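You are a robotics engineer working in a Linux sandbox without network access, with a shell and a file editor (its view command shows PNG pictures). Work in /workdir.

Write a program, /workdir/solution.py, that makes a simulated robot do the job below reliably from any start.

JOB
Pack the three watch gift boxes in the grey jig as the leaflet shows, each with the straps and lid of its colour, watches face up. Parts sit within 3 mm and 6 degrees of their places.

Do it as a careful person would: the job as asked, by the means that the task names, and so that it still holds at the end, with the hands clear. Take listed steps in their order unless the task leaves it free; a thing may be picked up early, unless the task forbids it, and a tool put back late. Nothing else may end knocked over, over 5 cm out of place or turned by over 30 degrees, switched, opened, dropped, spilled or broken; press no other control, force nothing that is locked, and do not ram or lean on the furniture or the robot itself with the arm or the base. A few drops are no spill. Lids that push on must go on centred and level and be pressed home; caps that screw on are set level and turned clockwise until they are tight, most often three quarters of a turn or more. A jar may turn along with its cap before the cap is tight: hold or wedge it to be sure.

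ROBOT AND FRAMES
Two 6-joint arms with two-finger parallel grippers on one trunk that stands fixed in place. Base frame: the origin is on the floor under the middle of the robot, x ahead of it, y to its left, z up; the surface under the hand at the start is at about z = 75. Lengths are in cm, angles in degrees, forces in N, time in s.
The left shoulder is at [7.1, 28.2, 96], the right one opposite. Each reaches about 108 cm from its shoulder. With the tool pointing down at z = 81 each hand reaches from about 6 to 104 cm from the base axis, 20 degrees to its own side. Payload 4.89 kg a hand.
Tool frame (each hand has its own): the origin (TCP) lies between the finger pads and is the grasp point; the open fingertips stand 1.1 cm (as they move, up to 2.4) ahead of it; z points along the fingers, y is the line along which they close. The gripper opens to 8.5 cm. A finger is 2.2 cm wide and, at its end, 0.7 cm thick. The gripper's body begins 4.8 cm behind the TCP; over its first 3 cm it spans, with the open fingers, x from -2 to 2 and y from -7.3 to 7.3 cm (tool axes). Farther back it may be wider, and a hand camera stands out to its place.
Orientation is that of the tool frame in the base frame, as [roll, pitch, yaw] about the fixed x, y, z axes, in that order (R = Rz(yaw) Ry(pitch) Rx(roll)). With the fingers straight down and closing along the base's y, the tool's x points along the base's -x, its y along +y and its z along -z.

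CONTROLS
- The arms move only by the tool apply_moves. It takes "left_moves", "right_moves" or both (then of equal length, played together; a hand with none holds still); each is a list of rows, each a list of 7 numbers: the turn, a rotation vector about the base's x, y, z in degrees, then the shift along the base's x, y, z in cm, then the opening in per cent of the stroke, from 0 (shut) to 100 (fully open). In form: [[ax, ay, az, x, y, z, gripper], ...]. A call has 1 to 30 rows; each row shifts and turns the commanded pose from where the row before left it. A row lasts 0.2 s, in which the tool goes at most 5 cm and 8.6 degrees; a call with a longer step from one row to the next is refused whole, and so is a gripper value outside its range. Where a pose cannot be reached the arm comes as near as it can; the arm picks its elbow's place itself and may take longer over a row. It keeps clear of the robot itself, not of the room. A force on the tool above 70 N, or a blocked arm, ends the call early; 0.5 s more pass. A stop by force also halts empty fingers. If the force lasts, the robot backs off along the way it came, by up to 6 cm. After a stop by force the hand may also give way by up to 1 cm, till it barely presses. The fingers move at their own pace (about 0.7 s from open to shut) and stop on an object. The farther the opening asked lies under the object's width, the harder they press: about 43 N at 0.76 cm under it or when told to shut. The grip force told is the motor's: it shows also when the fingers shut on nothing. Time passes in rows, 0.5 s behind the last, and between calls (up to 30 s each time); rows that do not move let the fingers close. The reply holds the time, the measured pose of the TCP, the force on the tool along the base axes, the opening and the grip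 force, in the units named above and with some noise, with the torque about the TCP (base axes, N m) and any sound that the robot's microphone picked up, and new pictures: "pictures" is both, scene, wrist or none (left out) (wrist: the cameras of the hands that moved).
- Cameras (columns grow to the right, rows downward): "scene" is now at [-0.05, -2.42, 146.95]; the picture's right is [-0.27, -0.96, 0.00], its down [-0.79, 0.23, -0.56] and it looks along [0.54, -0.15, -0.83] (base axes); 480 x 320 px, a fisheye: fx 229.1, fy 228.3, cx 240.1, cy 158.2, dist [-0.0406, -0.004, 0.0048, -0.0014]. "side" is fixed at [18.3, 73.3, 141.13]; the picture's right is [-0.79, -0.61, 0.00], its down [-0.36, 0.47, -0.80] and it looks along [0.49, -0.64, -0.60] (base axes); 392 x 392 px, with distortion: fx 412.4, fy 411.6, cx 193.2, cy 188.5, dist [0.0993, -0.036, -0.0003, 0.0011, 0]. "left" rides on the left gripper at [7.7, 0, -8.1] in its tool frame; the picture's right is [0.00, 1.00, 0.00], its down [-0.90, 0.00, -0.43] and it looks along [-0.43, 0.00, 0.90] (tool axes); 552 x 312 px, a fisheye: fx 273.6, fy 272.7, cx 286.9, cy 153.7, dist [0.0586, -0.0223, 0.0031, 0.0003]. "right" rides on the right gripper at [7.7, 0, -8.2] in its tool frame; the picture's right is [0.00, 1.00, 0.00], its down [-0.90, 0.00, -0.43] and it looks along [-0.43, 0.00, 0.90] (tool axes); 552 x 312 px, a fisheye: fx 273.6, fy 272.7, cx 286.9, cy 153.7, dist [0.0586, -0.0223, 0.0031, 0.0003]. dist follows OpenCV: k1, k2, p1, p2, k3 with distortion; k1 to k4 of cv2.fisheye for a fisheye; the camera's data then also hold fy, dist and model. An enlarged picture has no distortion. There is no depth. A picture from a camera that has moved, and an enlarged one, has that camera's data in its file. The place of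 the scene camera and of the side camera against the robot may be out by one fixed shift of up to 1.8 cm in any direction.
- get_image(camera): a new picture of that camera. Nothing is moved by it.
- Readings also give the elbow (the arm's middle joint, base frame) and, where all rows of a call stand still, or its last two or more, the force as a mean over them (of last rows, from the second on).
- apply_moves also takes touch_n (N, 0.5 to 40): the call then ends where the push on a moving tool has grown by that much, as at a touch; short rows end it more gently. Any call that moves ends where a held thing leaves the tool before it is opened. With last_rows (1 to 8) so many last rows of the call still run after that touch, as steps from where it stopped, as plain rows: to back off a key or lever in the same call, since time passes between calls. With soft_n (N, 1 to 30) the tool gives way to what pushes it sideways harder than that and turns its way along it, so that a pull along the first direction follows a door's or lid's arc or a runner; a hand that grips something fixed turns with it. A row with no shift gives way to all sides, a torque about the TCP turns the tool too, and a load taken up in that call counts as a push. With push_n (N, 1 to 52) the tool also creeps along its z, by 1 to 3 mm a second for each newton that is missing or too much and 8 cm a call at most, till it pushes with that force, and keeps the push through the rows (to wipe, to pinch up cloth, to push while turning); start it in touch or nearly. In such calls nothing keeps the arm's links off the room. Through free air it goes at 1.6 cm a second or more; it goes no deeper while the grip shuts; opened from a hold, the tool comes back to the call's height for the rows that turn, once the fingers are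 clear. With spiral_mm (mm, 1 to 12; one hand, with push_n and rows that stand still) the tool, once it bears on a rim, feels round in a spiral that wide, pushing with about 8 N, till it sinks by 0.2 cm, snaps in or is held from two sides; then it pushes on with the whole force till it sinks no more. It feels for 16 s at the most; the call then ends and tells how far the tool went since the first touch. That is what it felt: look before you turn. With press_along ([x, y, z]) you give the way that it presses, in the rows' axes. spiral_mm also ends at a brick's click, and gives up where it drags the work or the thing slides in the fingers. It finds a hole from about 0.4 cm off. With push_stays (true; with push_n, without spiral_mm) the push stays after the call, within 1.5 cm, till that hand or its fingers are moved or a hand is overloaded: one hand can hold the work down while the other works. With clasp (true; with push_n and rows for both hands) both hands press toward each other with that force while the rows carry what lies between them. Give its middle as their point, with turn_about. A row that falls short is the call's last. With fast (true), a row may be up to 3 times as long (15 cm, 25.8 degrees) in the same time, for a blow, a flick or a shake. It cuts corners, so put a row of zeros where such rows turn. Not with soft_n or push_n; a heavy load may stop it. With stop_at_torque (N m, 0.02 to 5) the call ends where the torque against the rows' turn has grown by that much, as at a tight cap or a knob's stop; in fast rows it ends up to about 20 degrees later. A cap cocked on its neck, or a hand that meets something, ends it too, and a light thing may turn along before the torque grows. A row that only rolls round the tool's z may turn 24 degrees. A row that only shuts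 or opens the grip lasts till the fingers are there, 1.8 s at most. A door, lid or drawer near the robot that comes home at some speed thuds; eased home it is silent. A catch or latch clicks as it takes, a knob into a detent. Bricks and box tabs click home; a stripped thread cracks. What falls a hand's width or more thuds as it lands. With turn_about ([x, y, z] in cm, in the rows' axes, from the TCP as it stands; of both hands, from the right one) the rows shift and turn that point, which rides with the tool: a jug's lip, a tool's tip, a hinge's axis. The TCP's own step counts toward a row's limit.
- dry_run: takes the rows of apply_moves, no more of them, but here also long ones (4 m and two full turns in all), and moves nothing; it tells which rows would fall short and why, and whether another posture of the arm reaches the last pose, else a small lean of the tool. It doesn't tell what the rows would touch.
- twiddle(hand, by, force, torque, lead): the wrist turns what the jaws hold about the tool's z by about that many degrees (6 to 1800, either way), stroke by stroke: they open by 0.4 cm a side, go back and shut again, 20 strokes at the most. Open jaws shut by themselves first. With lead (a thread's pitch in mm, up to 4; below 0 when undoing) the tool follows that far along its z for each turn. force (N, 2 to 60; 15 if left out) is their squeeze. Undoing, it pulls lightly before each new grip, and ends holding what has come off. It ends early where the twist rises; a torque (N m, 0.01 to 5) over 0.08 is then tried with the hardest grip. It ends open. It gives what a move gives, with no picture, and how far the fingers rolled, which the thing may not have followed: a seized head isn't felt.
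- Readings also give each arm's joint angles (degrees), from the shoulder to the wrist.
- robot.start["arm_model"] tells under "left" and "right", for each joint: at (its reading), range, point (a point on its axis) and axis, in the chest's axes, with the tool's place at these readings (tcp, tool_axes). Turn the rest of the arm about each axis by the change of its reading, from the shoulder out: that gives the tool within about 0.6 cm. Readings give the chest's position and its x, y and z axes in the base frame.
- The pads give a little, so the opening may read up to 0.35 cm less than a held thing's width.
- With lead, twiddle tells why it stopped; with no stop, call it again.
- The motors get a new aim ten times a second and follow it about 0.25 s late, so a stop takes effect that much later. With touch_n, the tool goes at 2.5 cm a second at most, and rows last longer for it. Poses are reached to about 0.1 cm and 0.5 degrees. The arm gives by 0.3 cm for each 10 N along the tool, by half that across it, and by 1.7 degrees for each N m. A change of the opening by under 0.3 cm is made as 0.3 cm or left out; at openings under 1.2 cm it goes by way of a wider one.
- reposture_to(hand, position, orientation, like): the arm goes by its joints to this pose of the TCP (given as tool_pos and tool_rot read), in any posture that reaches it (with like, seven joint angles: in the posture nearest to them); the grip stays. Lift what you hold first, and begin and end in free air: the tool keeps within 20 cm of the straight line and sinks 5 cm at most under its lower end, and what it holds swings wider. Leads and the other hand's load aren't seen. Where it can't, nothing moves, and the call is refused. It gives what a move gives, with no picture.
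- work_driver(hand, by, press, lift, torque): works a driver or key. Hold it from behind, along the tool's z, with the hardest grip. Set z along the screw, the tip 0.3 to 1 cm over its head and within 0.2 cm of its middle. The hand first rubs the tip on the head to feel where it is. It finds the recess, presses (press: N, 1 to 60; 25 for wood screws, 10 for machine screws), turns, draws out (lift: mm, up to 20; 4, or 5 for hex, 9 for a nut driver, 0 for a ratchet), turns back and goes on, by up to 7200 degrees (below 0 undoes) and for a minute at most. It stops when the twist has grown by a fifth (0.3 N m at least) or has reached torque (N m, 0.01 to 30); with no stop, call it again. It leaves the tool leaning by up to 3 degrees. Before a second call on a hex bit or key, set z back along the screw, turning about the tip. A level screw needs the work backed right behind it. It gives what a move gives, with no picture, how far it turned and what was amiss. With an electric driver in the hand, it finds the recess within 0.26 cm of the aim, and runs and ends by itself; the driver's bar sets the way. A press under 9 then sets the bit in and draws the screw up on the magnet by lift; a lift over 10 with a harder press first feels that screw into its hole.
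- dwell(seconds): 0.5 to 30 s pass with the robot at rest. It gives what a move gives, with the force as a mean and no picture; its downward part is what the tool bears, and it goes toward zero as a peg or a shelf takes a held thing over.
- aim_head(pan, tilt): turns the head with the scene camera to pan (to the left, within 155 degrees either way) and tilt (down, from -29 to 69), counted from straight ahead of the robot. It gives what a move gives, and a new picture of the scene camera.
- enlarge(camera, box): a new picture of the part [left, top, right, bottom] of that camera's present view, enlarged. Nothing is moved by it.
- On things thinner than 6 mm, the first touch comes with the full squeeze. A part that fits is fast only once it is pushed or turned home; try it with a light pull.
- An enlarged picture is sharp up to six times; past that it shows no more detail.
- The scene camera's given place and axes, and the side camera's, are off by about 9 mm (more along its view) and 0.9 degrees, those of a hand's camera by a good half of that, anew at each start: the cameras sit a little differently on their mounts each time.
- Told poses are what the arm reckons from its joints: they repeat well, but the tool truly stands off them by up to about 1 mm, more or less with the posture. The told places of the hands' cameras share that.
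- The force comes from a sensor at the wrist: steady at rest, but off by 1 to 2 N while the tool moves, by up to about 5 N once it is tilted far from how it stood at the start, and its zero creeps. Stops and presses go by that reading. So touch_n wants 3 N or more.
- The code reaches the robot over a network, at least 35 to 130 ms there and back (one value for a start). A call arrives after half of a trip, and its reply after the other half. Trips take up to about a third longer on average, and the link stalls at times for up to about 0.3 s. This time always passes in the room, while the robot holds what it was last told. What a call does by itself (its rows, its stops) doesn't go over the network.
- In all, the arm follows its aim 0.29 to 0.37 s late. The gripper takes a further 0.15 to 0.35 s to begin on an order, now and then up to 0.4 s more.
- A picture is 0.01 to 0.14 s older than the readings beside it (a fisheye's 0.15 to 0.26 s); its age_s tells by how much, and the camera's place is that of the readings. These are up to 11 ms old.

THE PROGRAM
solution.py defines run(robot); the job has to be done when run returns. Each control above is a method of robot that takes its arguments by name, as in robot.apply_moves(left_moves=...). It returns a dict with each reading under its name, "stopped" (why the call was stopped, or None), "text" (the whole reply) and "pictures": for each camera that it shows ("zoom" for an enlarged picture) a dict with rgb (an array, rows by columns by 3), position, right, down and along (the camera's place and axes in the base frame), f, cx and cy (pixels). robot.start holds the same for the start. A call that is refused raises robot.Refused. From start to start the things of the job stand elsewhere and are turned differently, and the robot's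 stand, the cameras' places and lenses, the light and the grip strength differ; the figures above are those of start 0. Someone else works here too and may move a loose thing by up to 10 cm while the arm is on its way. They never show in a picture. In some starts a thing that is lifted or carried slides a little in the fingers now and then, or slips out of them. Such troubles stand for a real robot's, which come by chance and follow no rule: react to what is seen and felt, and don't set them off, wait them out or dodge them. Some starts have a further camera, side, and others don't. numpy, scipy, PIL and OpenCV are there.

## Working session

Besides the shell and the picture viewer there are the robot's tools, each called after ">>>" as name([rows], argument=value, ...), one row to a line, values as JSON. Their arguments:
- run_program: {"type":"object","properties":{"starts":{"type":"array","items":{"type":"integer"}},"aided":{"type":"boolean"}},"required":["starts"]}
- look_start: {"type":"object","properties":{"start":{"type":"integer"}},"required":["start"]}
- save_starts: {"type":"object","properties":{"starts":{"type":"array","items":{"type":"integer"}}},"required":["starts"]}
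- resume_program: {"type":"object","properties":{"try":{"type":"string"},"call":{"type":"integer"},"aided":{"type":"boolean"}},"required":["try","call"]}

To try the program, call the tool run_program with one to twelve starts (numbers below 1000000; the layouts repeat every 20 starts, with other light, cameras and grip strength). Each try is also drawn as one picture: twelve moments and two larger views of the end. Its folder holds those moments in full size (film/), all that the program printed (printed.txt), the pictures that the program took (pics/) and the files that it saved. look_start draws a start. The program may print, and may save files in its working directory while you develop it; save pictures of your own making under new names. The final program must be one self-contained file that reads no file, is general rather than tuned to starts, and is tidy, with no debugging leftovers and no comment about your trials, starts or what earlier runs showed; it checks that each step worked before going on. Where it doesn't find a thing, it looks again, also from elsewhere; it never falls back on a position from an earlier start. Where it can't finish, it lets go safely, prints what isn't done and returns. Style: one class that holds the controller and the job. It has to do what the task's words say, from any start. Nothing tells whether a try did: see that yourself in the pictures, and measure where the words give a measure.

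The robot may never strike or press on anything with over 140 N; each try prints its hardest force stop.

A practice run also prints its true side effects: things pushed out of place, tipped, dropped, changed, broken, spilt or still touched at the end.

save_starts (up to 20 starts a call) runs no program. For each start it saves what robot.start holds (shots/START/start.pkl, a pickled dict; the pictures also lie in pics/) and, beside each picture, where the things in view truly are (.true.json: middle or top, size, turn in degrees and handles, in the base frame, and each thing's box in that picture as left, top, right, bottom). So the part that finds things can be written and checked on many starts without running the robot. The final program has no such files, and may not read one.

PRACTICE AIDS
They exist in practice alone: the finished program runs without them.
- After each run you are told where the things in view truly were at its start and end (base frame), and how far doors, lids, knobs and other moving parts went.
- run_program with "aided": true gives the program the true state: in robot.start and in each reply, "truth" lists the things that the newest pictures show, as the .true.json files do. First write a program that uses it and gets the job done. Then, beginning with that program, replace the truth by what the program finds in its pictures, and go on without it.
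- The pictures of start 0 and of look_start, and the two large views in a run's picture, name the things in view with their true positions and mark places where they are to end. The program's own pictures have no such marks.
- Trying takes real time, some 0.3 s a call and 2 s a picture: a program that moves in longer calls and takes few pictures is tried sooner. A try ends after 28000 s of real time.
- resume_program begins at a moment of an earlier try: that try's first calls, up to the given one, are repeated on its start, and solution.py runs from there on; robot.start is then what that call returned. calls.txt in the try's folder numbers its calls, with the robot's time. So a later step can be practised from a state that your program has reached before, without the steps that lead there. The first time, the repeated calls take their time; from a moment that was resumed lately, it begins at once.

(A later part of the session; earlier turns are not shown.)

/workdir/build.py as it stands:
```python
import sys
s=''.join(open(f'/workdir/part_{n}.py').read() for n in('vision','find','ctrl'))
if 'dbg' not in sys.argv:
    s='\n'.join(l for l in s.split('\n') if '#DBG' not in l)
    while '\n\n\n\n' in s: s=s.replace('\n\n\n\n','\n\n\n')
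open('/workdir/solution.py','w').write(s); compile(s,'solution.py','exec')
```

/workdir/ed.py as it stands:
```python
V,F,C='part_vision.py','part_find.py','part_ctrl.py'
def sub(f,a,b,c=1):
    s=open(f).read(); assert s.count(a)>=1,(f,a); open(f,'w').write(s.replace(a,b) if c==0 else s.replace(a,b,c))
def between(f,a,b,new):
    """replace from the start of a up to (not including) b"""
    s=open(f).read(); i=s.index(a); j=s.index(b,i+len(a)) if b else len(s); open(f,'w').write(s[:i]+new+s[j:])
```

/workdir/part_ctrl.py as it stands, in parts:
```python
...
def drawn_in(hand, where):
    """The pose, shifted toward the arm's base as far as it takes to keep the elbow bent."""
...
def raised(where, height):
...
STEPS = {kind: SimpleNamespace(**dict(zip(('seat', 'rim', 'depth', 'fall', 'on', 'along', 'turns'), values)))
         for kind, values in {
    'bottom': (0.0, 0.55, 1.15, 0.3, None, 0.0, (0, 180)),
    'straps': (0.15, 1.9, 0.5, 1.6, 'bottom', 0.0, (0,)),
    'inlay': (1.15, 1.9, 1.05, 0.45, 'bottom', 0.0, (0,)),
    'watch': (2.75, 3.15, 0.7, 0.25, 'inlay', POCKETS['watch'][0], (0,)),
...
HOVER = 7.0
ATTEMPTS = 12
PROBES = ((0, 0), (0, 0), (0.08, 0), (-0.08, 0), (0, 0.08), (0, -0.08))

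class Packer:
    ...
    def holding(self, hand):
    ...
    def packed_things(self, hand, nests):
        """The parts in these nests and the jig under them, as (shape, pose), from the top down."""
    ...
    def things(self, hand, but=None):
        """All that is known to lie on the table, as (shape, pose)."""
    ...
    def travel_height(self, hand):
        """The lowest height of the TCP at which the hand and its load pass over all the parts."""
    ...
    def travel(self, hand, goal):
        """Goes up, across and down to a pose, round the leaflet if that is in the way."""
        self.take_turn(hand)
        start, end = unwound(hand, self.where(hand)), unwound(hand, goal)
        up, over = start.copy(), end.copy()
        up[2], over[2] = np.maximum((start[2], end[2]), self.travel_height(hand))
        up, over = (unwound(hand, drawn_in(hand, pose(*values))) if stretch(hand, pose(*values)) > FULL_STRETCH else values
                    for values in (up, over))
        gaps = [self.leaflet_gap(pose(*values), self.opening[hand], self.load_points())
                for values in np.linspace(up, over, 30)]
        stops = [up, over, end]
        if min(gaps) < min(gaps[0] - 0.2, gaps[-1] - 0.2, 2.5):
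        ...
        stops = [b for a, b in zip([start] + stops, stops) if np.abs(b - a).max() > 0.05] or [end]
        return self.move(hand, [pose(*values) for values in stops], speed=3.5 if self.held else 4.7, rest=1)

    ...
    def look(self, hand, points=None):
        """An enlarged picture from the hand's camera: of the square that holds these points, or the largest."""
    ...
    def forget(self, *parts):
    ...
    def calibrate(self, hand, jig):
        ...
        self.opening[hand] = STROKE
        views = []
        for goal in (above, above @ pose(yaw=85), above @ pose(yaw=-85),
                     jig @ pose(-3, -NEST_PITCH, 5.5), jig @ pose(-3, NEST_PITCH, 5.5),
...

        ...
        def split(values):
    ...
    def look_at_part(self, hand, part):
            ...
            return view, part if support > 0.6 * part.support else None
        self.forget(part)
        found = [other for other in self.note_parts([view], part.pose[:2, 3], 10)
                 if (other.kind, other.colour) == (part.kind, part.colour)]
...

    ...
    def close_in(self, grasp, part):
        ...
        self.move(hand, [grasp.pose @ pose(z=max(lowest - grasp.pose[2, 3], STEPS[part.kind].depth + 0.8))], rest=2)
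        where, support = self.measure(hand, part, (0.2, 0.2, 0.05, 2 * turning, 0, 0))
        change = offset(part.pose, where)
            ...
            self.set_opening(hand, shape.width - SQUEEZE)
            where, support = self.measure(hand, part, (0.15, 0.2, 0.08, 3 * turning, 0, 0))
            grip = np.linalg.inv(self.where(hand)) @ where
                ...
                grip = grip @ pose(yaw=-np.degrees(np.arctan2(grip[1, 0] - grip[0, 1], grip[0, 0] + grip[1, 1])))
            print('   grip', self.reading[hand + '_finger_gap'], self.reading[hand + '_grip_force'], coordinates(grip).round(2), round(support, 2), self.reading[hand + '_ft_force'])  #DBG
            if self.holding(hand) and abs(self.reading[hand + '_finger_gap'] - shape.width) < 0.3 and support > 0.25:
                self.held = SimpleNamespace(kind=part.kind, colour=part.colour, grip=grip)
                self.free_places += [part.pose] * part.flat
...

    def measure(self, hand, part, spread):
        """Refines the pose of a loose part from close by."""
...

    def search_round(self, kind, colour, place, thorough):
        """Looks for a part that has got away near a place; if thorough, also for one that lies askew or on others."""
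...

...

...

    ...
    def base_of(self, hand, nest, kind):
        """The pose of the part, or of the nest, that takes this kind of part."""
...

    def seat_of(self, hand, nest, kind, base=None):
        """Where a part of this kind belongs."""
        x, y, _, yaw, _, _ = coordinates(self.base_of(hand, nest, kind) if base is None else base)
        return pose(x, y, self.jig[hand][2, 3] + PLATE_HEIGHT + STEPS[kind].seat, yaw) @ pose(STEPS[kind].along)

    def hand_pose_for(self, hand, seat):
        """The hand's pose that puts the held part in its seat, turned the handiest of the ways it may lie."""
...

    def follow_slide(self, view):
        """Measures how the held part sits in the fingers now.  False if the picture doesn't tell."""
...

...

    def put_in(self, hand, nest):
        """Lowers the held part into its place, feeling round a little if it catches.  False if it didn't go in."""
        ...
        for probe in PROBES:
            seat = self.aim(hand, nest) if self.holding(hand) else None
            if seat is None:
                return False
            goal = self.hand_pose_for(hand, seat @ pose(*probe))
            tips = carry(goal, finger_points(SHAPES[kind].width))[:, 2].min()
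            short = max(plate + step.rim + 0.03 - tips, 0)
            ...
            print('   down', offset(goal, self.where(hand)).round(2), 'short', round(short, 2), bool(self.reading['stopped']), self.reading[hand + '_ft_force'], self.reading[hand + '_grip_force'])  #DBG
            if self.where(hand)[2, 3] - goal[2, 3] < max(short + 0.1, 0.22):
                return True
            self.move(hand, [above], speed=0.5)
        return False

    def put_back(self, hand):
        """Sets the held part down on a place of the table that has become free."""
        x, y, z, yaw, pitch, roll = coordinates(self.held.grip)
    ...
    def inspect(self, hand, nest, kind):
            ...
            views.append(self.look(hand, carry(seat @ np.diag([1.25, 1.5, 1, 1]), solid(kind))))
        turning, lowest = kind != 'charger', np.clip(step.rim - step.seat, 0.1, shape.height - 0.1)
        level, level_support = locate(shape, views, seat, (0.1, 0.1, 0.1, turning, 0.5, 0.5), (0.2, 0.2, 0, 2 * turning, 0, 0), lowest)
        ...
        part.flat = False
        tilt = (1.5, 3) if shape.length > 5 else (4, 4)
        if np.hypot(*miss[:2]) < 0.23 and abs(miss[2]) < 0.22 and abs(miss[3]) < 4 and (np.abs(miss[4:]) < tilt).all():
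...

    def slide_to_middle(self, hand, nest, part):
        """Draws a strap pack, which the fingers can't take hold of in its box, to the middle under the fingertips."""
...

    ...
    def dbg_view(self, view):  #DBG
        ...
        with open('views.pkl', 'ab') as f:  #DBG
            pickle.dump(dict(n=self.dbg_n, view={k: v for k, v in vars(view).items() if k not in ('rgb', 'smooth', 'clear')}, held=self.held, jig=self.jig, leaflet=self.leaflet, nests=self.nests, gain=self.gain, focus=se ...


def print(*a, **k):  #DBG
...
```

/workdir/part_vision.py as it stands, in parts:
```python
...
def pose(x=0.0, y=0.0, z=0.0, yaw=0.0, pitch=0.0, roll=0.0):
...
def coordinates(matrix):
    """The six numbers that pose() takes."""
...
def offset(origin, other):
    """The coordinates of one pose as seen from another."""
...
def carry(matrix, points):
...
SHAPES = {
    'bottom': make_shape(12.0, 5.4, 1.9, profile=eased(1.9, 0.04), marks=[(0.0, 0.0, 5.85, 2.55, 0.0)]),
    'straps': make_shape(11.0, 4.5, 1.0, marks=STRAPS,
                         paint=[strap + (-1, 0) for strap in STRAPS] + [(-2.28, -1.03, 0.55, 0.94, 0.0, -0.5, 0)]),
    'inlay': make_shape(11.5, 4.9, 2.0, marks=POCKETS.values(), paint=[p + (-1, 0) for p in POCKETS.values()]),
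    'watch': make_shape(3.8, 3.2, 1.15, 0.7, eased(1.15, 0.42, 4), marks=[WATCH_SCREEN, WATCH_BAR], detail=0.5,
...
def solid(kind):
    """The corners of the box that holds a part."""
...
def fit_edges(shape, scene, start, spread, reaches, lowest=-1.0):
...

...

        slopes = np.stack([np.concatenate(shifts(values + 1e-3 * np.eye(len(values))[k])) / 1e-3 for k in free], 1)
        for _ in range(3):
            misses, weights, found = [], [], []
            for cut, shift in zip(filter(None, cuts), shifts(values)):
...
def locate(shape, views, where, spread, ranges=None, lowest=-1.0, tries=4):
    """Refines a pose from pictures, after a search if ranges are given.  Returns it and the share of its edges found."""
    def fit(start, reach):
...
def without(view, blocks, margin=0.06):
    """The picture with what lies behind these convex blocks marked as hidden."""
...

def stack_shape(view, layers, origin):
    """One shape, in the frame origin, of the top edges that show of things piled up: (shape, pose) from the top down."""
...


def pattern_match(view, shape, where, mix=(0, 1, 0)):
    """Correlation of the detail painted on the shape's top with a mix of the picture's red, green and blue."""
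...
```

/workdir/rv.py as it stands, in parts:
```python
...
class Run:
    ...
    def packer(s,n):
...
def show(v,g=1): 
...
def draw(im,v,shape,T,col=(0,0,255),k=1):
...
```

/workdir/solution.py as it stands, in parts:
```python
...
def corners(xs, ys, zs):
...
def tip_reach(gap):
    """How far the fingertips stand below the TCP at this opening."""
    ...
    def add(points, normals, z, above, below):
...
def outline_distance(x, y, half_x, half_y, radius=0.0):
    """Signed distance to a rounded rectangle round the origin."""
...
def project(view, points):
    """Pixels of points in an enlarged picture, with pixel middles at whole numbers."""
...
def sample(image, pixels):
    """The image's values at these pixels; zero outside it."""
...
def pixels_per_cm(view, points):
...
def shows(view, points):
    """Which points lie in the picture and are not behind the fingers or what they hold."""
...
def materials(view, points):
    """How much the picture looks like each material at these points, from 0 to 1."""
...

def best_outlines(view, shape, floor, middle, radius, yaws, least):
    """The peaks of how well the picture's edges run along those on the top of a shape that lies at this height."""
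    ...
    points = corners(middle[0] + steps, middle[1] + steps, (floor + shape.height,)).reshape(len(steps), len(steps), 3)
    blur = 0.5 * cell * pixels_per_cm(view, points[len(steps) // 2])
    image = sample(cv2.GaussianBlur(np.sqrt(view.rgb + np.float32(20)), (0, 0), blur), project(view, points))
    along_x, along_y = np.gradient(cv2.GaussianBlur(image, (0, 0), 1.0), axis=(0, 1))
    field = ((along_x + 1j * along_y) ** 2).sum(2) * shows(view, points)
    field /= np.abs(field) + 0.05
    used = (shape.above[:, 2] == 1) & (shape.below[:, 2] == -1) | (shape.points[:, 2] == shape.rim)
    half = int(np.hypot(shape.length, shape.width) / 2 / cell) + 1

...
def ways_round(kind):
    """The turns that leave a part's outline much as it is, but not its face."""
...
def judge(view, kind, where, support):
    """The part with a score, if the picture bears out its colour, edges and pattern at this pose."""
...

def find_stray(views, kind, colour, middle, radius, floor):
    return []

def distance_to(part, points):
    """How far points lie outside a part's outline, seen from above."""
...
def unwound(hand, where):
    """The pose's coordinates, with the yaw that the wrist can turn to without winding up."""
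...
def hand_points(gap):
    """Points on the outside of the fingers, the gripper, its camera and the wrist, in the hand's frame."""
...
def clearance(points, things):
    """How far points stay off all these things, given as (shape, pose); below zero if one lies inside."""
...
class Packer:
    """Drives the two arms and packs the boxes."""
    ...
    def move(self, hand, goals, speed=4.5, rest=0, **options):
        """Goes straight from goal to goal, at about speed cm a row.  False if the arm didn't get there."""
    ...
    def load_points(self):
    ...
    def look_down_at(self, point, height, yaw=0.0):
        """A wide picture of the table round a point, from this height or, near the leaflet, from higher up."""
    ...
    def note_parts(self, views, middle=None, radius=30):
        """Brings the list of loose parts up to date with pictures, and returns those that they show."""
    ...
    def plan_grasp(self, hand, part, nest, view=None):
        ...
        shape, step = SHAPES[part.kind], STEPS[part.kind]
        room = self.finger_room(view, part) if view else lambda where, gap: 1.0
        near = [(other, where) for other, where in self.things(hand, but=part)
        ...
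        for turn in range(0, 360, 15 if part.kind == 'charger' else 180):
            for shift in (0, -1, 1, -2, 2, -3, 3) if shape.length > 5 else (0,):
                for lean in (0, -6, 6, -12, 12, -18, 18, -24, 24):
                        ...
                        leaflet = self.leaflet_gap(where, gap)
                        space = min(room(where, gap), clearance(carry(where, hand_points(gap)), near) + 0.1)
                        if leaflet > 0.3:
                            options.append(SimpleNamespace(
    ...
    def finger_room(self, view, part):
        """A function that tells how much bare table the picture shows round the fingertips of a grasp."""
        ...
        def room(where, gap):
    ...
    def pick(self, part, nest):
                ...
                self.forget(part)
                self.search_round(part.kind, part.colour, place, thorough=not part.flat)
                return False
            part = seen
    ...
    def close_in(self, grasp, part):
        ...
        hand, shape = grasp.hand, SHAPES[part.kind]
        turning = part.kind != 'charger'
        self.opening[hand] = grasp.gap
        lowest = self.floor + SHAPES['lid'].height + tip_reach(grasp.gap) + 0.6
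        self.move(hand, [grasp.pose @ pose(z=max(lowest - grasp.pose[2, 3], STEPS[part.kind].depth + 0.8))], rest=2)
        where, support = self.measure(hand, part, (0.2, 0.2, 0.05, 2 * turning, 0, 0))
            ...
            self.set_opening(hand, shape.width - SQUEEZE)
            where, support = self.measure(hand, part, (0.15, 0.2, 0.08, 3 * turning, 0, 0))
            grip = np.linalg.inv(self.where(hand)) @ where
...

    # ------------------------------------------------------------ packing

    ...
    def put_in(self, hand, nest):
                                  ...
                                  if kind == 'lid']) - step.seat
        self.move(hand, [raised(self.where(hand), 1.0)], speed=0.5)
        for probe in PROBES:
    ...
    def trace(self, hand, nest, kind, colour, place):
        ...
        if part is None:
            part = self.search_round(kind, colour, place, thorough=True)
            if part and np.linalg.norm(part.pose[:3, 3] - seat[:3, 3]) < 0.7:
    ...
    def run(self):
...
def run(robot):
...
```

View /workdir/v.png

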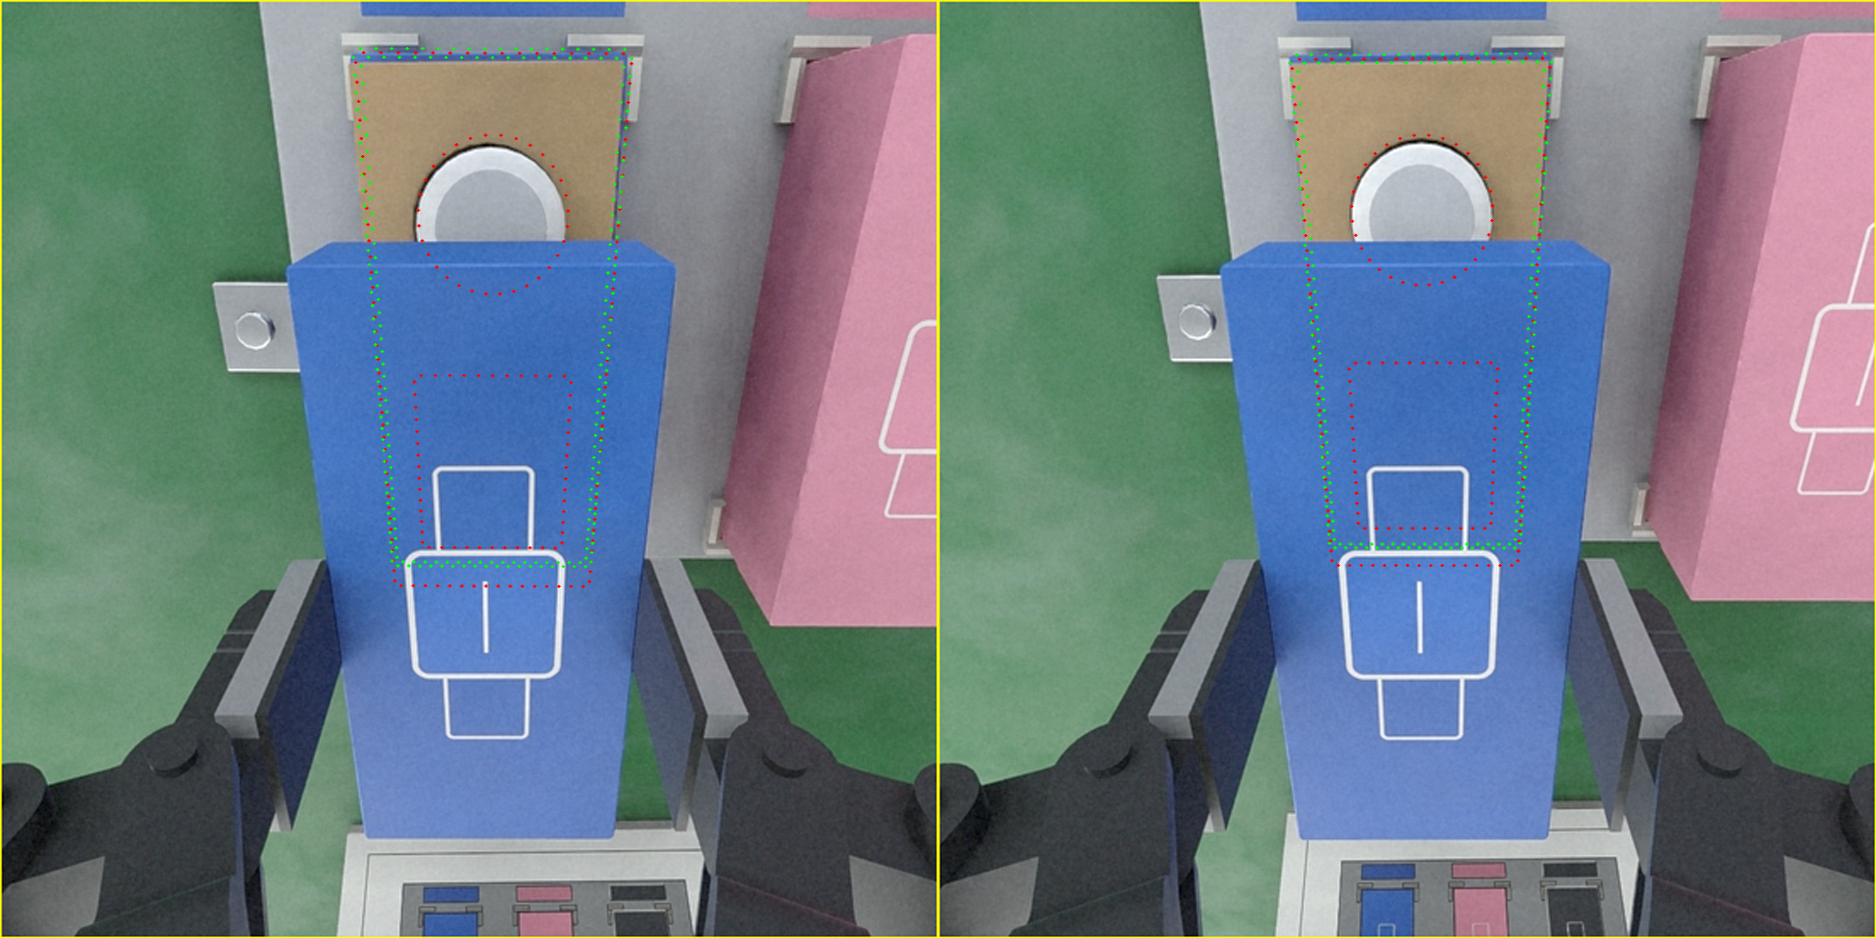

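```bash
cd /workdir && cat > e1.py <<'E'
from ed import *
between(V,'def stack_shape(','def pattern_match(','''def brown_only(view):
    """The picture with nothing left but the brown of the inlays."""
    amount = np.maximum(view.rgb @ (np.float32([0.5, 0.5, -1]) * view.gain), 0) + 130
    return SimpleNamespace(**{**vars(view), 'rgb': np.dstack([amount] * 3).astype(np.float32)})


''')
between(C,'    def follow_slide(','    def put_in(','''    def follow_slide(self, hand, lowest=-1.0):
        """Measures how the held part sits in the fingers now.  False if the picture doesn't tell."""
        held = self.held
        shape, turning = SHAPES[held.kind], held.kind != 'charger'
        view = self.look_closely(hand, held.kind, self.where(hand) @ held.grip)
        seeming = view.hand @ pose(*held.bias)
        expected = seeming @ held.grip
        where, support = locate(shape, [view], expected, (0.05, 0.05, 0.01, 0.5 * turning, 0, 0), None, lowest)
        slid, slid_support = max((locate(shape, [view], expected, (0.5, 0.1, 0.4, turning, 5, 0.5), ranges, lowest)
                                  for ranges in ((0.5, 0, 0.5, 0, 5, 0), (1.5, 0, 1.3, 0, 15, 0))), key=lambda fit: fit[1])
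        print('   held', offset(expected, where).round(2)[[0, 1, 3]], round(support, 2), 'SLID' if slid_support > support + 0.1 else 'or', offset(expected, slid).round(2), round(slid_support, 2), self.reading[view.name + '_grip_force'])  #DBG
        if slid_support > support + 0.1:
            where, support = slid, slid_support
        held.grip = np.linalg.inv(seeming) @ where
        return support > 0.3

    def remeasure(self, hand, nest, kind, views, turn):
        """Brings the pose of a packed box or inlay up to date, as what goes into it may shift it within its play."""
        shape, stored = SHAPES[kind], self.jig[hand] @ nest.packed[kind]
        hidden = [carry(where, other.points) for other, where in self.packed_things(hand, self.nests)
                  if where[2, 3] + other.height > stored[2, 3] + shape.height + 0.1]
        views = [without(view, hidden) for view in views]
        if kind == 'inlay':
            views += [brown_only(view) for view in views]
        where, support = locate(shape, views, stored, (0.1, 0.1, 0, turn, 0, 0), (0.25, 0.25, 0, turn, 0, 0), shape.height - 0.1)
        print('   base', offset(stored, where).round(2)[[0, 1, 3]], round(support, 2), turn)  #DBG
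        if support > 0.4:
            nest.packed[kind] = np.linalg.inv(self.jig[hand]) @ where

    def aim(self, hand, nest):
        """From just over the nest, measures the held part and what takes it.  False if the part is lost."""
        kind = self.held.kind
        shape, on = SHAPES[kind], STEPS[kind].on
        seat = self.seat_of(hand, nest, kind)
        goal = self.hand_pose_for(hand, seat)
        ahead = carry(np.linalg.inv(goal), seat[:3, 3])[0]
        goal = pose(*goal[:3, 3], coordinates(goal)[3]) @ pose(np.clip(ahead + 3.2, 0, 5) if shape.length > 5 and on else 0)
        if not (self.travel(hand, drawn_in(hand, raised(goal, self.travel_height(hand) + 0.1 - goal[2, 3])))
                and self.holding(hand) and self.follow_slide(hand)):
            return False
        if on:
            part = solid(on)
            part[:, 0] = np.minimum(part[:, 0], 0 if shape.length > 5 else np.inf)
            view = self.look(hand, carry(self.base_of(hand, nest, kind), part))
            self.remeasure(hand, nest, on, [without(view, [carry(view.hand @ self.held.grip, shape.points)])], 0.3)
        return True

''')
sub(C,'''            seat = self.aim(hand, nest) if self.holding(hand) else None
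            if seat is None:
                return False
            goal = self.hand_pose_for(hand, seat @ pose(*probe))
''','''            if not (self.holding(hand) and self.aim(hand, nest)):
                return False
            seat = self.seat_of(hand, nest, kind)
            goal = self.hand_pose_for(hand, seat @ pose(*probe))
''')
sub(C,'''            if self.where(hand)[2, 3] - goal[2, 3] < max(short + 0.1, 0.22):
                return True
''','''            if self.where(hand)[2, 3] - goal[2, 3] < max(short + 0.1, 0.22):
                self.follow_slide(hand, np.clip(step.rim - step.seat - short, 0.1, SHAPES[kind].height - 0.1))
                sunk = carry(np.linalg.inv(seat) @ self.where(hand) @ self.held.grip, solid(kind)[::2])[:, 2].max()
                if sunk < short + 0.35:
                    return True
                print('   nudge: tipped', round(sunk, 2))  #DBG
''')
sub(C,'''    def seat_of(self, hand, nest, kind, base=None):''','''    def seat_of(self, hand, nest, kind):''')
sub(C,'''coordinates(self.base_of(hand, nest, kind) if base is None else base)''','''coordinates(self.base_of(hand, nest, kind))''')
sub(C,'PROBES = ((0, 0), (0, 0), (0.08, 0), (-0.08, 0), (0, 0.08), (0, -0.08))','PROBES = ((0, 0), (0, 0), (0, 0.1), (0, -0.1), (0.1, 0), (-0.1, 0), (0.1, 0.1), (-0.1, -0.1), (0.1, -0.1), (-0.1, 0.1))')
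between(C,'    def measure(','    def search_round(','''    def look_closely(self, hand, kind, where):
        return self.look(hand, carry(where @ np.diag([1.1, 1.1, 1, 1]), solid(kind)))

    def measure(self, hand, part, spread):
        """Refines the pose of a loose part from close by.  Also gives the shift by which its seeming size misleads."""
        shape = SHAPES[part.kind]
        view = self.look_closely(hand, part.kind, part.pose)
        if part.flat:
            view = without(view, [carry(where, other.points) for other, where in self.things(hand, but=part)
                                  if np.linalg.norm(where[:2, 3] - part.pose[:2, 3]) < 12 and other.height > 1.5])
        where, support = locate(shape, [view], part.pose, spread, np.array(spread) * (2, 2, 0, 2, 0, 0))
        sight = carry(where, (0, 0, shape.height)) - view.camera[:3, 3]
        bias = sight / sight[2] * (where[2, 3] - part.pose[2, 3])
        return pose(*-bias) @ where, support, bias

''')
sub(C,'where, support = self.measure(hand, part, (0.2, 0.2, 0.05, 2 * turning, 0, 0))','where, support, _ = self.measure(hand, part, (0.2, 0.2, 0.08, 2 * turning, 0, 0))')
sub(C,'where, support = self.measure(hand, part, (0.15,','where, support, bias = self.measure(hand, part, (0.15,')
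sub(C,"coordinates(grip).round(2), round(support, 2), self.reading[hand + '_ft_force'])","coordinates(grip).round(2), round(support, 2), 'bias', bias[2].round(2))")
sub(C,'colour=part.colour, grip=grip)','colour=part.colour, grip=grip, bias=bias @ self.where(hand)[:3, :3])')
between(C,'        views = []\n        for shift in ((3, 0),)','        turning, lowest =','''        views, surroundings = [], []
        for shift in ((3, 0),) if shape.length > 5 else ((0, -3), (0, 3)):
            height = max(shape.height + HOVER, self.travel_height(hand) - seat[2, 3])
            self.travel(hand, drawn_in(hand, seat @ pose(*shift, height)))
            views.append(self.look(hand, carry(seat @ np.diag([1.25, 1.5, 1, 1]), solid(kind))))
            surroundings.append(views[-1] if shape.length > 5 else self.look_closely(hand, step.on, self.base_of(hand, nest, kind)))
''')
between(C,"        tilt = (1.5, 3) if shape.length > 5","    def slide_to_middle(",'''        limits = (0.4, 0.4, 0.22, 4, 1.5, 3) if shape.length > 5 else (0.4, 0.4, 0.28, 4, 4, 4)
        if (np.abs(miss) < limits).all():
            nest.packed[kind] = np.linalg.inv(self.jig[hand]) @ seat @ pose(miss[0], miss[1], 0, miss[3])
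            if kind in ('straps', 'watch', 'charger'):
                self.remeasure(hand, nest, step.on, surroundings, 1.0)
            if self.off_centre(hand, nest, kind) > 0.24:
                del nest.packed[kind]
        return part

    def off_centre(self, hand, nest, kind):
        return np.hypot(*offset(self.seat_of(hand, nest, kind), self.jig[hand] @ nest.packed[kind])[:2])

''')
between(C,'        for _ in range(3):\n            if kind != \'straps\'','            self.forget(part)\n            self.slide','''        for _ in range(3 * (kind == 'straps')):
            if (not part or np.abs(offset(seat, part.pose)[[0, 1, 3]] / (1.5, 1, 8)).max() > 1
                    or kind in nest.packed and self.off_centre(hand, nest, kind) < 0.16):
                break
            print('   nudge')  #DBG
            nest.packed.pop(kind, None)
''')
sub(C,"loose=self.loose, t=","loose=self.loose, more=dict(free_places=self.free_places), t=")
sub(C,"speed=3.5 if self.held else 4.7, rest=1)","speed=3.5 if self.held else 4.7, rest=2)")
E
python3 e1.py && python3 build.py dbg && cat > t6.py <<'E'
from rv import *
import re,builtins
S.print=lambda *a,**k: builtins.print(*a,end=' ')
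for name in sys.argv[1:]:
    r=Run(name); L=open(r.dir+'/log.txt').read().split('\n')
    for i,l in enumerate(L):
        m=re.search(r'\[v(\d+)\]\s+held',l)
        if not m: continue
        n=int(m[1]); v=r.view(n); p=r.packer(n); k=p.held.kind; on=STEPS[k].on
        if on is None: continue
        grip=r.rec[n]['held'].grip
        nest=min(p.nests,key=lambda q:abs((p.jig[v.name]@q.place)[1,3]-v.hand[1,3]))
        print(n,k,end='')
        p.remeasure(v.name,nest,on,[without(v,[carry(v.hand@grip,SHAPES[k].points)])],0.3)
        print(' old',L[i+1][L[i+1].rfind('['):])
E
export OMP_NUM_THREADS=1; python3 t6.py 016_start110 016_start5
```

```text
47 straps   base [0.04 0.   0.01] 0.86 0.3  old [ 0.04  0.   -0.05]
52 straps   base [-0.02 -0.03  0.08] 0.71 0.3  old [-0.02 -0.04  0.06]
57 straps   base [-0.    0.02 -0.01] 0.77 0.3  old [-0.    0.01 -0.06]
62 inlay   base [-0.02 -0.01  0.01] 0.87 0.3  old [-0.02 -0.01 -0.02]
67 inlay   base [0.01 0.02 0.07] 0.71 0.3  old [0.01 0.02 0.05]
72 inlay   base [-0.01  0.01  0.05] 0.68 0.3  old [-0.01  0.    0.01]
77 inlay   base [ 0.   -0.02 -0.06] 0.73 0.3  old [ 0.   -0.02 -0.06]
82 watch   base [ 0.02  0.   -0.  ] 0.75 0.3  old [ 0.02  0.   -0.01]
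88 watch   base [ 0.    0.01 -0.09] 0.76 0.3  old [ 0.01  0.01 -0.08]
94 watch   base [-0.01  0.06 -0.25] 0.78 0.3  old [-0.01  0.06 -0.24]
100 charger   base [-0.01 -0.   -0.15] 0.72 0.3  old [-0.01 -0.   -0.15]
106 charger   base [-0.05  0.03 -0.11] 0.72 0.3  old [-0.05  0.02 -0.09]
112 charger   base [ 0.04 -0.02 -0.08] 0.68 0.3  old [ 0.04 -0.03 -0.07]
113 charger   base [ 0.05  0.02 -0.02] 0.72 0.3  old [ 0.05  0.02 -0.06]
114 charger   base [ 0.09 -0.01 -0.02] 0.7 0.3  old [ 0.09 -0.01 -0.07]
115 charger   base [ 0.13 -0.04  0.43] 0.7 0.3  old [ 0.13 -0.04  0.41]
121 lid   base [-0.    0.03  0.05] 0.81 0.3  old [-0.    0.02 -0.05]
126 lid   base [ 0.    0.04 -0.03] 0.75 0.3  old [ 0.    0.02 -0.14]
131 lid   base [ 0.13 -0.08  0.55] 0.79 0.3  old [0.01 0.01 0.09]
132 lid   base [ 0.11 -0.06  0.55] 0.82 0.3  old [-0.02  0.01  0.16]
133 lid   base [ 0.12 -0.07  0.49] 0.82 0.3  old [-0.01  0.    0.01]
134 lid   base [0.07 0.02 0.47] 0.8 0.3  old [-0.05  0.08  0.1 ]
135 lid   base [0.06 0.   0.4 ] 0.81 0.3  old [-0.07 -0.    0.25]
136 lid   base [ 0.1  -0.01  0.33] 0.8 0.3  old [-0.03  0.05 -0.1 ]
51 straps   base [ 0.  0. -0.] 0.0 0.3  old [-0.02  0.03 -0.06]
57 straps   base [0.26 0.03 0.05] 0.73 0.3  old [-0.3   0.03 -0.  ]
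58 straps   base [ 0.17  0.08 -0.09] 0.7 0.3  old [ 0.17  0.09 -0.03]
63 straps   base [-0.03  0.02  0.09] 0.82 0.3  old [-0.33  0.01 -0.06]
69 inlay   base [ 0.01  0.01 -0.11] 0.81 0.3  old [ 0.01  0.01 -0.06]
70 inlay   base [ 0.    0.01 -0.01] 0.9 0.3  old [0.   0.02 0.  ]
75 inlay   base [ 0.01 -0.    0.11] 0.6 0.3  old [ 0.01 -0.    0.08]
94 inlay   base [ 0.01 -0.02  0.02] 0.73 0.3  old [ 0.01 -0.03 -0.04]
99 watch   base [0.04 0.01 0.01] 0.7 0.3  old [0.05 0.02 0.04]
105 watch   base [-0.06 -0.   -0.13] 0.71 0.3  old [-0.05 -0.   -0.14]
111 watch   base [ 0.   -0.02 -0.02] 0.76 0.3  old [ 0.01 -0.02  0.01]
117 watch   base [0.   0.05 0.19] 0.77 0.3  old [0.   0.05 0.19]
123 watch   base [0.04 0.06 0.04] 0.77 0.3  old [0.04 0.06 0.03]
128 watch   base [0.02 0.08 0.03] 0.81 0.3  old [0.03 0.07 0.02]
134 charger   base [0.03 0.01 0.03] 0.79 0.3  old [ 0.03  0.01 -0.01]
140 charger   base [0.01 0.02 0.  ] 0.6 0.3  old [ 0.01  0.01 -0.1 ]
149 charger   base [-0.05  0.02  0.06] 0.81 0.3  old [-0.05  0.02  0.02]
155 charger   base [ 0.05  0.09 -0.05] 0.79 0.3  old [ 0.05  0.09 -0.04]
161 lid   base [ 0.06  0.01 -0.09] 0.8 0.3  old [ 0.06  0.01 -0.23]
162 lid   base [ 0.02 -0.03 -0.07] 0.78 0.3  old [ 0.02 -0.03 -0.2 ]
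167 lid   base [-0.05 -0.01 -0.25] 0.71 0.3  old [-0.04 -0.01 -0.19]
172 lid   base [ 0.03  0.05 -0.01] 0.78 0.3  old [ 0.03  0.04 -0.16]
```

```bash
cd /workdir && export OMP_NUM_THREADS=1 && cat > t5.py <<'E'
from rv import *
r=Run('016_start5')
ims=[]
for n in (51,57,63):
    v=r.view(n); p=r.packer(n); hand=v.name
    im=show(v,.7)
    for nest in p.nests: draw(im,v,SHAPES['bottom'],p.jig[hand]@nest.packed['bottom'],(0,0,255))
    ims.append(im); print(coordinates(v.hand),coordinates(p.held.grip))
cv2.imwrite('v.png',np.hstack(ims))
E
python3 t5.py
```

```text
[80.66  4.51 81.93 -1.27  0.15 -0.04] [-3.13 -0.02 -2.67  0.96 -0.    0.2 ]
[80.75 -5.12 82.04  0.03  0.03 -0.07] [ 0.22  0.   -2.82  0.12  0.1   0.2 ]
[ 80.69 -14.6   82.07   0.09  -0.29  -0.2 ] [ 0.08 -0.   -2.85 -0.08  0.1   0.2 ]
```

View /workdir/v.png

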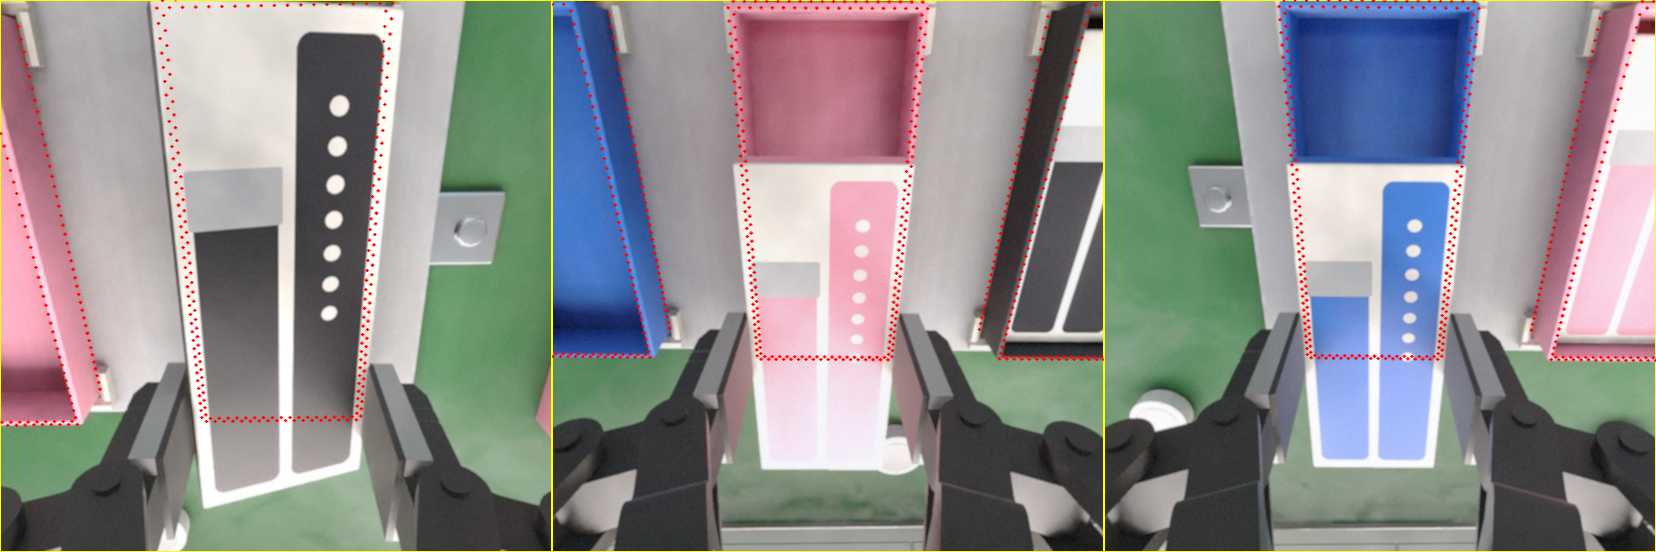

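```bash
cd /workdir && cat > e2.py <<'E'
from ed import *
sub(C,'np.clip(ahead + 3.2, 0, 5)','np.clip(ahead + 2.3, 0, 5)')
sub(F,'''    blur = 0.5 * cell * pixels_per_cm(view, points[len(steps) // 2])
    image = sample(cv2.GaussianBlur(np.sqrt(view.rgb + np.float32(20)), (0, 0), blur), project(view, points))
    along_x, along_y = np.gradient(cv2.GaussianBlur(image, (0, 0), 1.0), axis=(0, 1))
    field = ((along_x + 1j * along_y) ** 2).sum(2) * shows(view, points)
    field /= np.abs(field) + 0.05
    used = (shape.above[:, 2] == 1) & (shape.below[:, 2] == -1) | (shape.points[:, 2] == shape.rim)
''','''    blur = 0.5 * cell * pixels_per_cm(view, points[len(steps) // 2])
    image = sample(cv2.GaussianBlur(np.sqrt(view.rgb + np.float32(20)), (0, 0), blur), project(view, points))
    field = edge_field(image) * shows(view, points)
    used = top_edges(shape)
''')
sub(F,'def best_outlines(','''def edge_field(image):
    """The edges in an image as complex numbers of length up to 1, whose angle is twice that of the edge's normal."""
    along_rows, along_columns = np.gradient(cv2.GaussianBlur(image, (0, 0), 1.0), axis=(0, 1))
    field = ((along_rows + 1j * along_columns) ** 2).sum(2)
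    return field / (np.abs(field) + 0.05)


def top_edges(shape):
    return (shape.above[:, 2] == 1) & (shape.below[:, 2] == -1) | (shape.points[:, 2] == shape.rim)


def best_outlines(''')
between(F,'def find_stray(','def distance_to(','''def height_map(things, middle, floor, hollow):
    """A function that gives the height of what is known to lie under points; with hollow, open boxes are empty."""
    cell, count = 0.1, 500
    steps = (np.arange(count) - count / 2) * cell
    grid = corners(middle[0] + steps, middle[1] + steps, (floor,))
    heights = np.full(len(grid), floor, np.float32)
    for shape, where in things:
        x, y, _ = carry(np.linalg.inv(where), grid).T
        aside = outline_distance(x - shape.middle, y, shape.length / 2, shape.width / 2, shape.radius)
        inside = (aside < 0) & ~((aside < -0.15) & (hollow and shape is SHAPES['bottom']))
        heights[inside] = np.maximum(heights[inside], where[2, 3] + shape.height)
    heights = heights.reshape(count, count).T.copy()
    return lambda points: np.maximum(sample(heights, (points[..., :2] - grid[0, :2]) / cell), floor)


def find_stray(views, kind, colour, middle, radius, floor, things):
    """A fallen part near a point, which may lie askew or on other things, or None.

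    Tries many poses at random, lets the likeliest creep toward the edges in the pictures and checks the best.
    """
    shape, random = SHAPES[kind], np.random.default_rng(0)
    ground = height_map(things, middle, floor, kind not in ('bottom', 'lid'))
    edges = np.flatnonzero(top_edges(shape))
    edges = edges[np.linspace(0, len(edges) - 1, 48).astype(int)]
    patch = corners(np.linspace(-0.4, 0.4, 5) * shape.length, np.linspace(-0.35, 0.35, 3) * shape.width, (0,))
    own = colour or {'inlay': 'brown', 'watch': 'black', 'charger': 'white'}[kind]
    size = np.degrees([2 / shape.length, 4 / shape.length, 4 / shape.width])

    def placed(trials, points):
        turns = Rotation.from_euler('ZYX', trials[:, 3:], degrees=True).as_matrix().astype(np.float32)
        return (turns @ np.float32(points - (0, 0, shape.height)).T).transpose(0, 2, 1) + np.float32(trials[:, None, :3])

    def fields(view, blur):
        scale = 1 / (blur * pixels_per_cm(view, np.array([[*middle, floor]])))
        image = cv2.GaussianBlur(np.sqrt(view.rgb + np.float32(20)), (0, 0), 0.5 / scale)
        field = edge_field(cv2.warpAffine(image, np.eye(2, 3) * scale, np.int32(np.array(image.shape[1::-1]) * scale)))
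        return view, scale, np.float32(np.dstack([field.real, field.imag]))

    def rate(trials, maps):
        points, ends = placed(trials, shape.points[edges]), placed(trials, shape.points[edges] + 0.1 * shape.tangents[edges])
        tops, undersides = placed(trials, patch + (0, 0, shape.height)), placed(trials, patch)
        scores = -np.clip(ground(undersides) - undersides[..., 2] - 0.45, 0, 1).mean(1)
        for view, scale, field in maps:
            pixels = project(view, points)
            along = (project(view, ends) - pixels) @ (1j, 1)
            response = -(sample(field, pixels * scale) @ (1, 1j) * np.conj(along / (np.abs(along) + 1e-9)) ** 2).real
            amounts = materials(view, tops)
            scores += ((response * shows(view, points)).mean(1) + 0.2 * (amounts[own] - amounts['green']).mean(1)) / len(maps)
        return scores

    def distinct(trials, scores, count):
        order = np.argsort(-scores)
        cells = np.rint(trials[order][:, [0, 1, 3]] / (1.2, 1.2, 20))
        return trials[order[np.sort(np.unique(cells, axis=0, return_index=True)[1])[:count]]]

    maps = [fields(view, 0.3 if shape.length > 5 else 0.15) for view in views]
    seeds = []
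    for _ in range(12):
        trials = np.c_[middle + random.uniform(-radius, radius, (10000, 2)), np.zeros(10000), random.uniform(0, 360, 10000),
                       random.normal(0, (8, 12) if shape.length > 5 else 15, (10000, 2))]
        undersides = placed(trials, patch)
        trials[:, 2] = (ground(undersides) - undersides[..., 2]).max(1)
        seeds.append(distinct(trials, rate(trials, maps[:1]), 500))
    trials = np.vstack(seeds)
    for blur, count, rounds in ((0.3, 300, 4), (0.2, 100, 8), (0.12, 30, 16), (0.06, 12, 16)):
        blur *= 1.0 if shape.length > 5 else 0.6
        maps = [fields(view, blur) for view in views]
        trials = distinct(trials, rate(trials, maps), count)
        for _ in range(rounds):
            steps = random.normal(0, blur, (len(trials), 30, 6)) * np.r_[1, 1, 2, size] * random.uniform(0, 2, (1, 30, 1))
            steps[:, 0] = 0
            brood = trials[:, None] + steps
            trials = brood[np.arange(len(trials)), rate(brood.reshape(-1, 6), maps).reshape(-1, 30).argmax(1)]
    parts = []
    for values in distinct(trials, rate(trials, maps), 8):
        for turn in ways_round(kind):
            guess = pose(*values) @ pose(z=-shape.height, yaw=turn)
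            where, support = locate(shape, views, guess, (0.3, 0.3, 0.3, 3 * (kind != 'charger'), 5, 5), (0.4, 0.4, 0, 0, 0, 0), tries=2)
            undersides = carry(where, patch)
            if (ground(undersides) - undersides[:, 2]).mean() < 0.6:
                parts += [judge(view, kind, where, support) for view in views]
    part = max((part for part in parts if part and part.colour == colour), key=lambda part: part.score, default=None)
    if part:
        part.flat = np.abs(carry(part.pose, patch)[:, 2] - floor).max() < 0.3
    return part


''')
between(C,'    def search_round(','    # ------------------------------------------------------------ packing','''    def search_round(self, kind, colour, place):
        """Looks near a place for a part that has fallen, and notes it as loose."""
        views = [self.look_down_at(place + shift, self.floor + height) for shift, height in (((0, 0), 21), ((0, -6), 17), ((0, 6), 17))]
        part = find_stray(views, kind, colour, place, 10, self.floor, self.things(self.active))
        print('   stray', part and (coordinates(part.pose).round(1).tolist(), round(part.support, 2), round(part.match, 2), part.flat), place.round(1))  #DBG
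        if part:
            if part.flat:
                x, y, _, yaw, _, _ = coordinates(part.pose)
                part.pose = pose(x, y, self.floor, yaw)
            part.score += 1
            self.loose.append(part)
        return part

''')
sub(C,'''                self.search_round(part.kind, part.colour, place, thorough=not part.flat)
''','''                if part.flat:
                    self.note_parts([self.look_down_at(place, self.floor + 19)])
                else:
                    self.search_round(part.kind, part.colour, place)
''')
sub(C,'self.search_round(kind, colour, place, thorough=True)','self.search_round(kind, colour, place)')
sub(C,'''        room = self.finger_room(view, part) if view else lambda where, gap: 1.0''','''        room = self.finger_room(view, part) if view and part.flat else lambda where, gap: 1.0''')
sub(C,'for shift in (0, -1, 1, -2, 2, -3, 3) if','for shift in (0, -1, 1, -2, 2, -3, 3, -4, 4) if')
sub(C,'''                        space = min(room(where, gap), clearance(carry(where, hand_points(gap)), near) + 0.1)
''','''                        points = carry(where, hand_points(gap))
                        space = min(room(where, gap), clearance(points, near) + 0.1, points[:, 2].min() - self.floor + 0.3)
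''')
sub(C,'''        lowest = self.floor + SHAPES['lid'].height + tip_reach(grasp.gap) + 0.6
''','''        lowest = self.floor + SHAPES['lid'].height + tip_reach(grasp.gap) + 0.6 if part.flat else self.travel_height(hand) - 1.5
''')
sub(C,'self.measure(hand, part, (0.15, 0.2, 0.08, 3 * turning, 0, 0))','self.measure(hand, part, (0.15, 0.2, 0.08, 3 * turning, 2 * askew, 2 * askew))')
sub(C,"        turning = part.kind != 'charger'\n        self.opening[hand] = grasp.gap","        turning, askew = part.kind != 'charger', not part.flat\n        self.opening[hand] = grasp.gap")
sub(C,'''        self.move(hand, [raised(self.where(hand), 1.0)], speed=0.5)''','''        self.move(hand, [self.where(hand) @ pose(z=1.0)], speed=0.5)''')
sub('build.py',"open('/workdir/solution.py','w')","for a in sys.argv[1:]:\n    if a.endswith('.py'): s=s[:s.index('def run(robot):')]+open(a).read()+'\\n\\n'+s[s.index('def run(robot):'):]\nopen('/workdir/solution.py','w')")
E
python3 e2.py && cat > drops.py <<'E'
# practice harness: lets go of parts on the way, mostly over other things
_aim, _find = Packer.aim, Packer.find
DROPPED = set()
COLLECT = True
def aim(self, hand, nest):
    key = (self.held.kind, nest.colour)
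    rng = np.random.default_rng(int(self.reading['t'] * 10))
    if key in DROPPED:
        return _aim(self, hand, nest)
    DROPPED.add(key)
    goal = self.hand_pose_for(hand, self.seat_of(hand, nest, self.held.kind))
    a, b = unwound(hand, self.where(hand)), unwound(hand, goal)
    a[2] = b[2] = self.travel_height(hand)
    ts = np.linspace(0, 1, 40); things = self.things(hand)
    def over(t):
        P = carry(pose(*(a + t * (b - a))), self.load_points()) * (1, 1, 0)
        return clearance(P, things) < -0.5
    hard = [t for t in ts if over(t)]
    t = rng.choice(hard if hard else ts); L = np.linalg.norm((b - a)[:2])
    at = lambda u: drawn_in(hand, pose(*(a + np.clip(u, 0, 1) * (b - a))))
    self.travel(hand, at(t - 2.5 / L))
    self.opening[hand] = SHAPES[self.held.kind].width + 1.2
    self.move(hand, [at(t + 5 / L)], speed=3.5, rest=2)
    print('   DROP stray', key, at(t)[:3, 3].round(1))
    return False
Packer.aim = aim
E
python3 build.py dbg drops.py
cat > t7.py <<'E'
from rv import *
import time
r=Run('016_start5'); views=[r.view(n) for n in (43,44,45)]; p=r.packer(43)
t=time.time(); q=find_stray(views,'straps','black',np.array([67.4,-38.7]),10,p.floor,p.things('right')); print(time.time()-t,q and (coordinates(q.pose),q.support,q.match,q.flat))
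print([t for t in r.rec[44]['truth'] if 'black strap' in t['name']])
E
export OMP_NUM_THREADS=1; python3 t7.py
```

```text
4.668759822845459 (array([  66.79,  -45.08,   75.51, -123.51,   -0.31,  -17.92]), 0.7895657020742922, 0.8835440874099731, np.False_)
[{'name': 'black strap pack', 'centre': [66.9, -45.1, 76.2], 'size': [4.5, 11.0, 1.0], 'yaw': 147.0, 'tilt': 19, 'foot_top_z': [75.0, 77.4]}]
```

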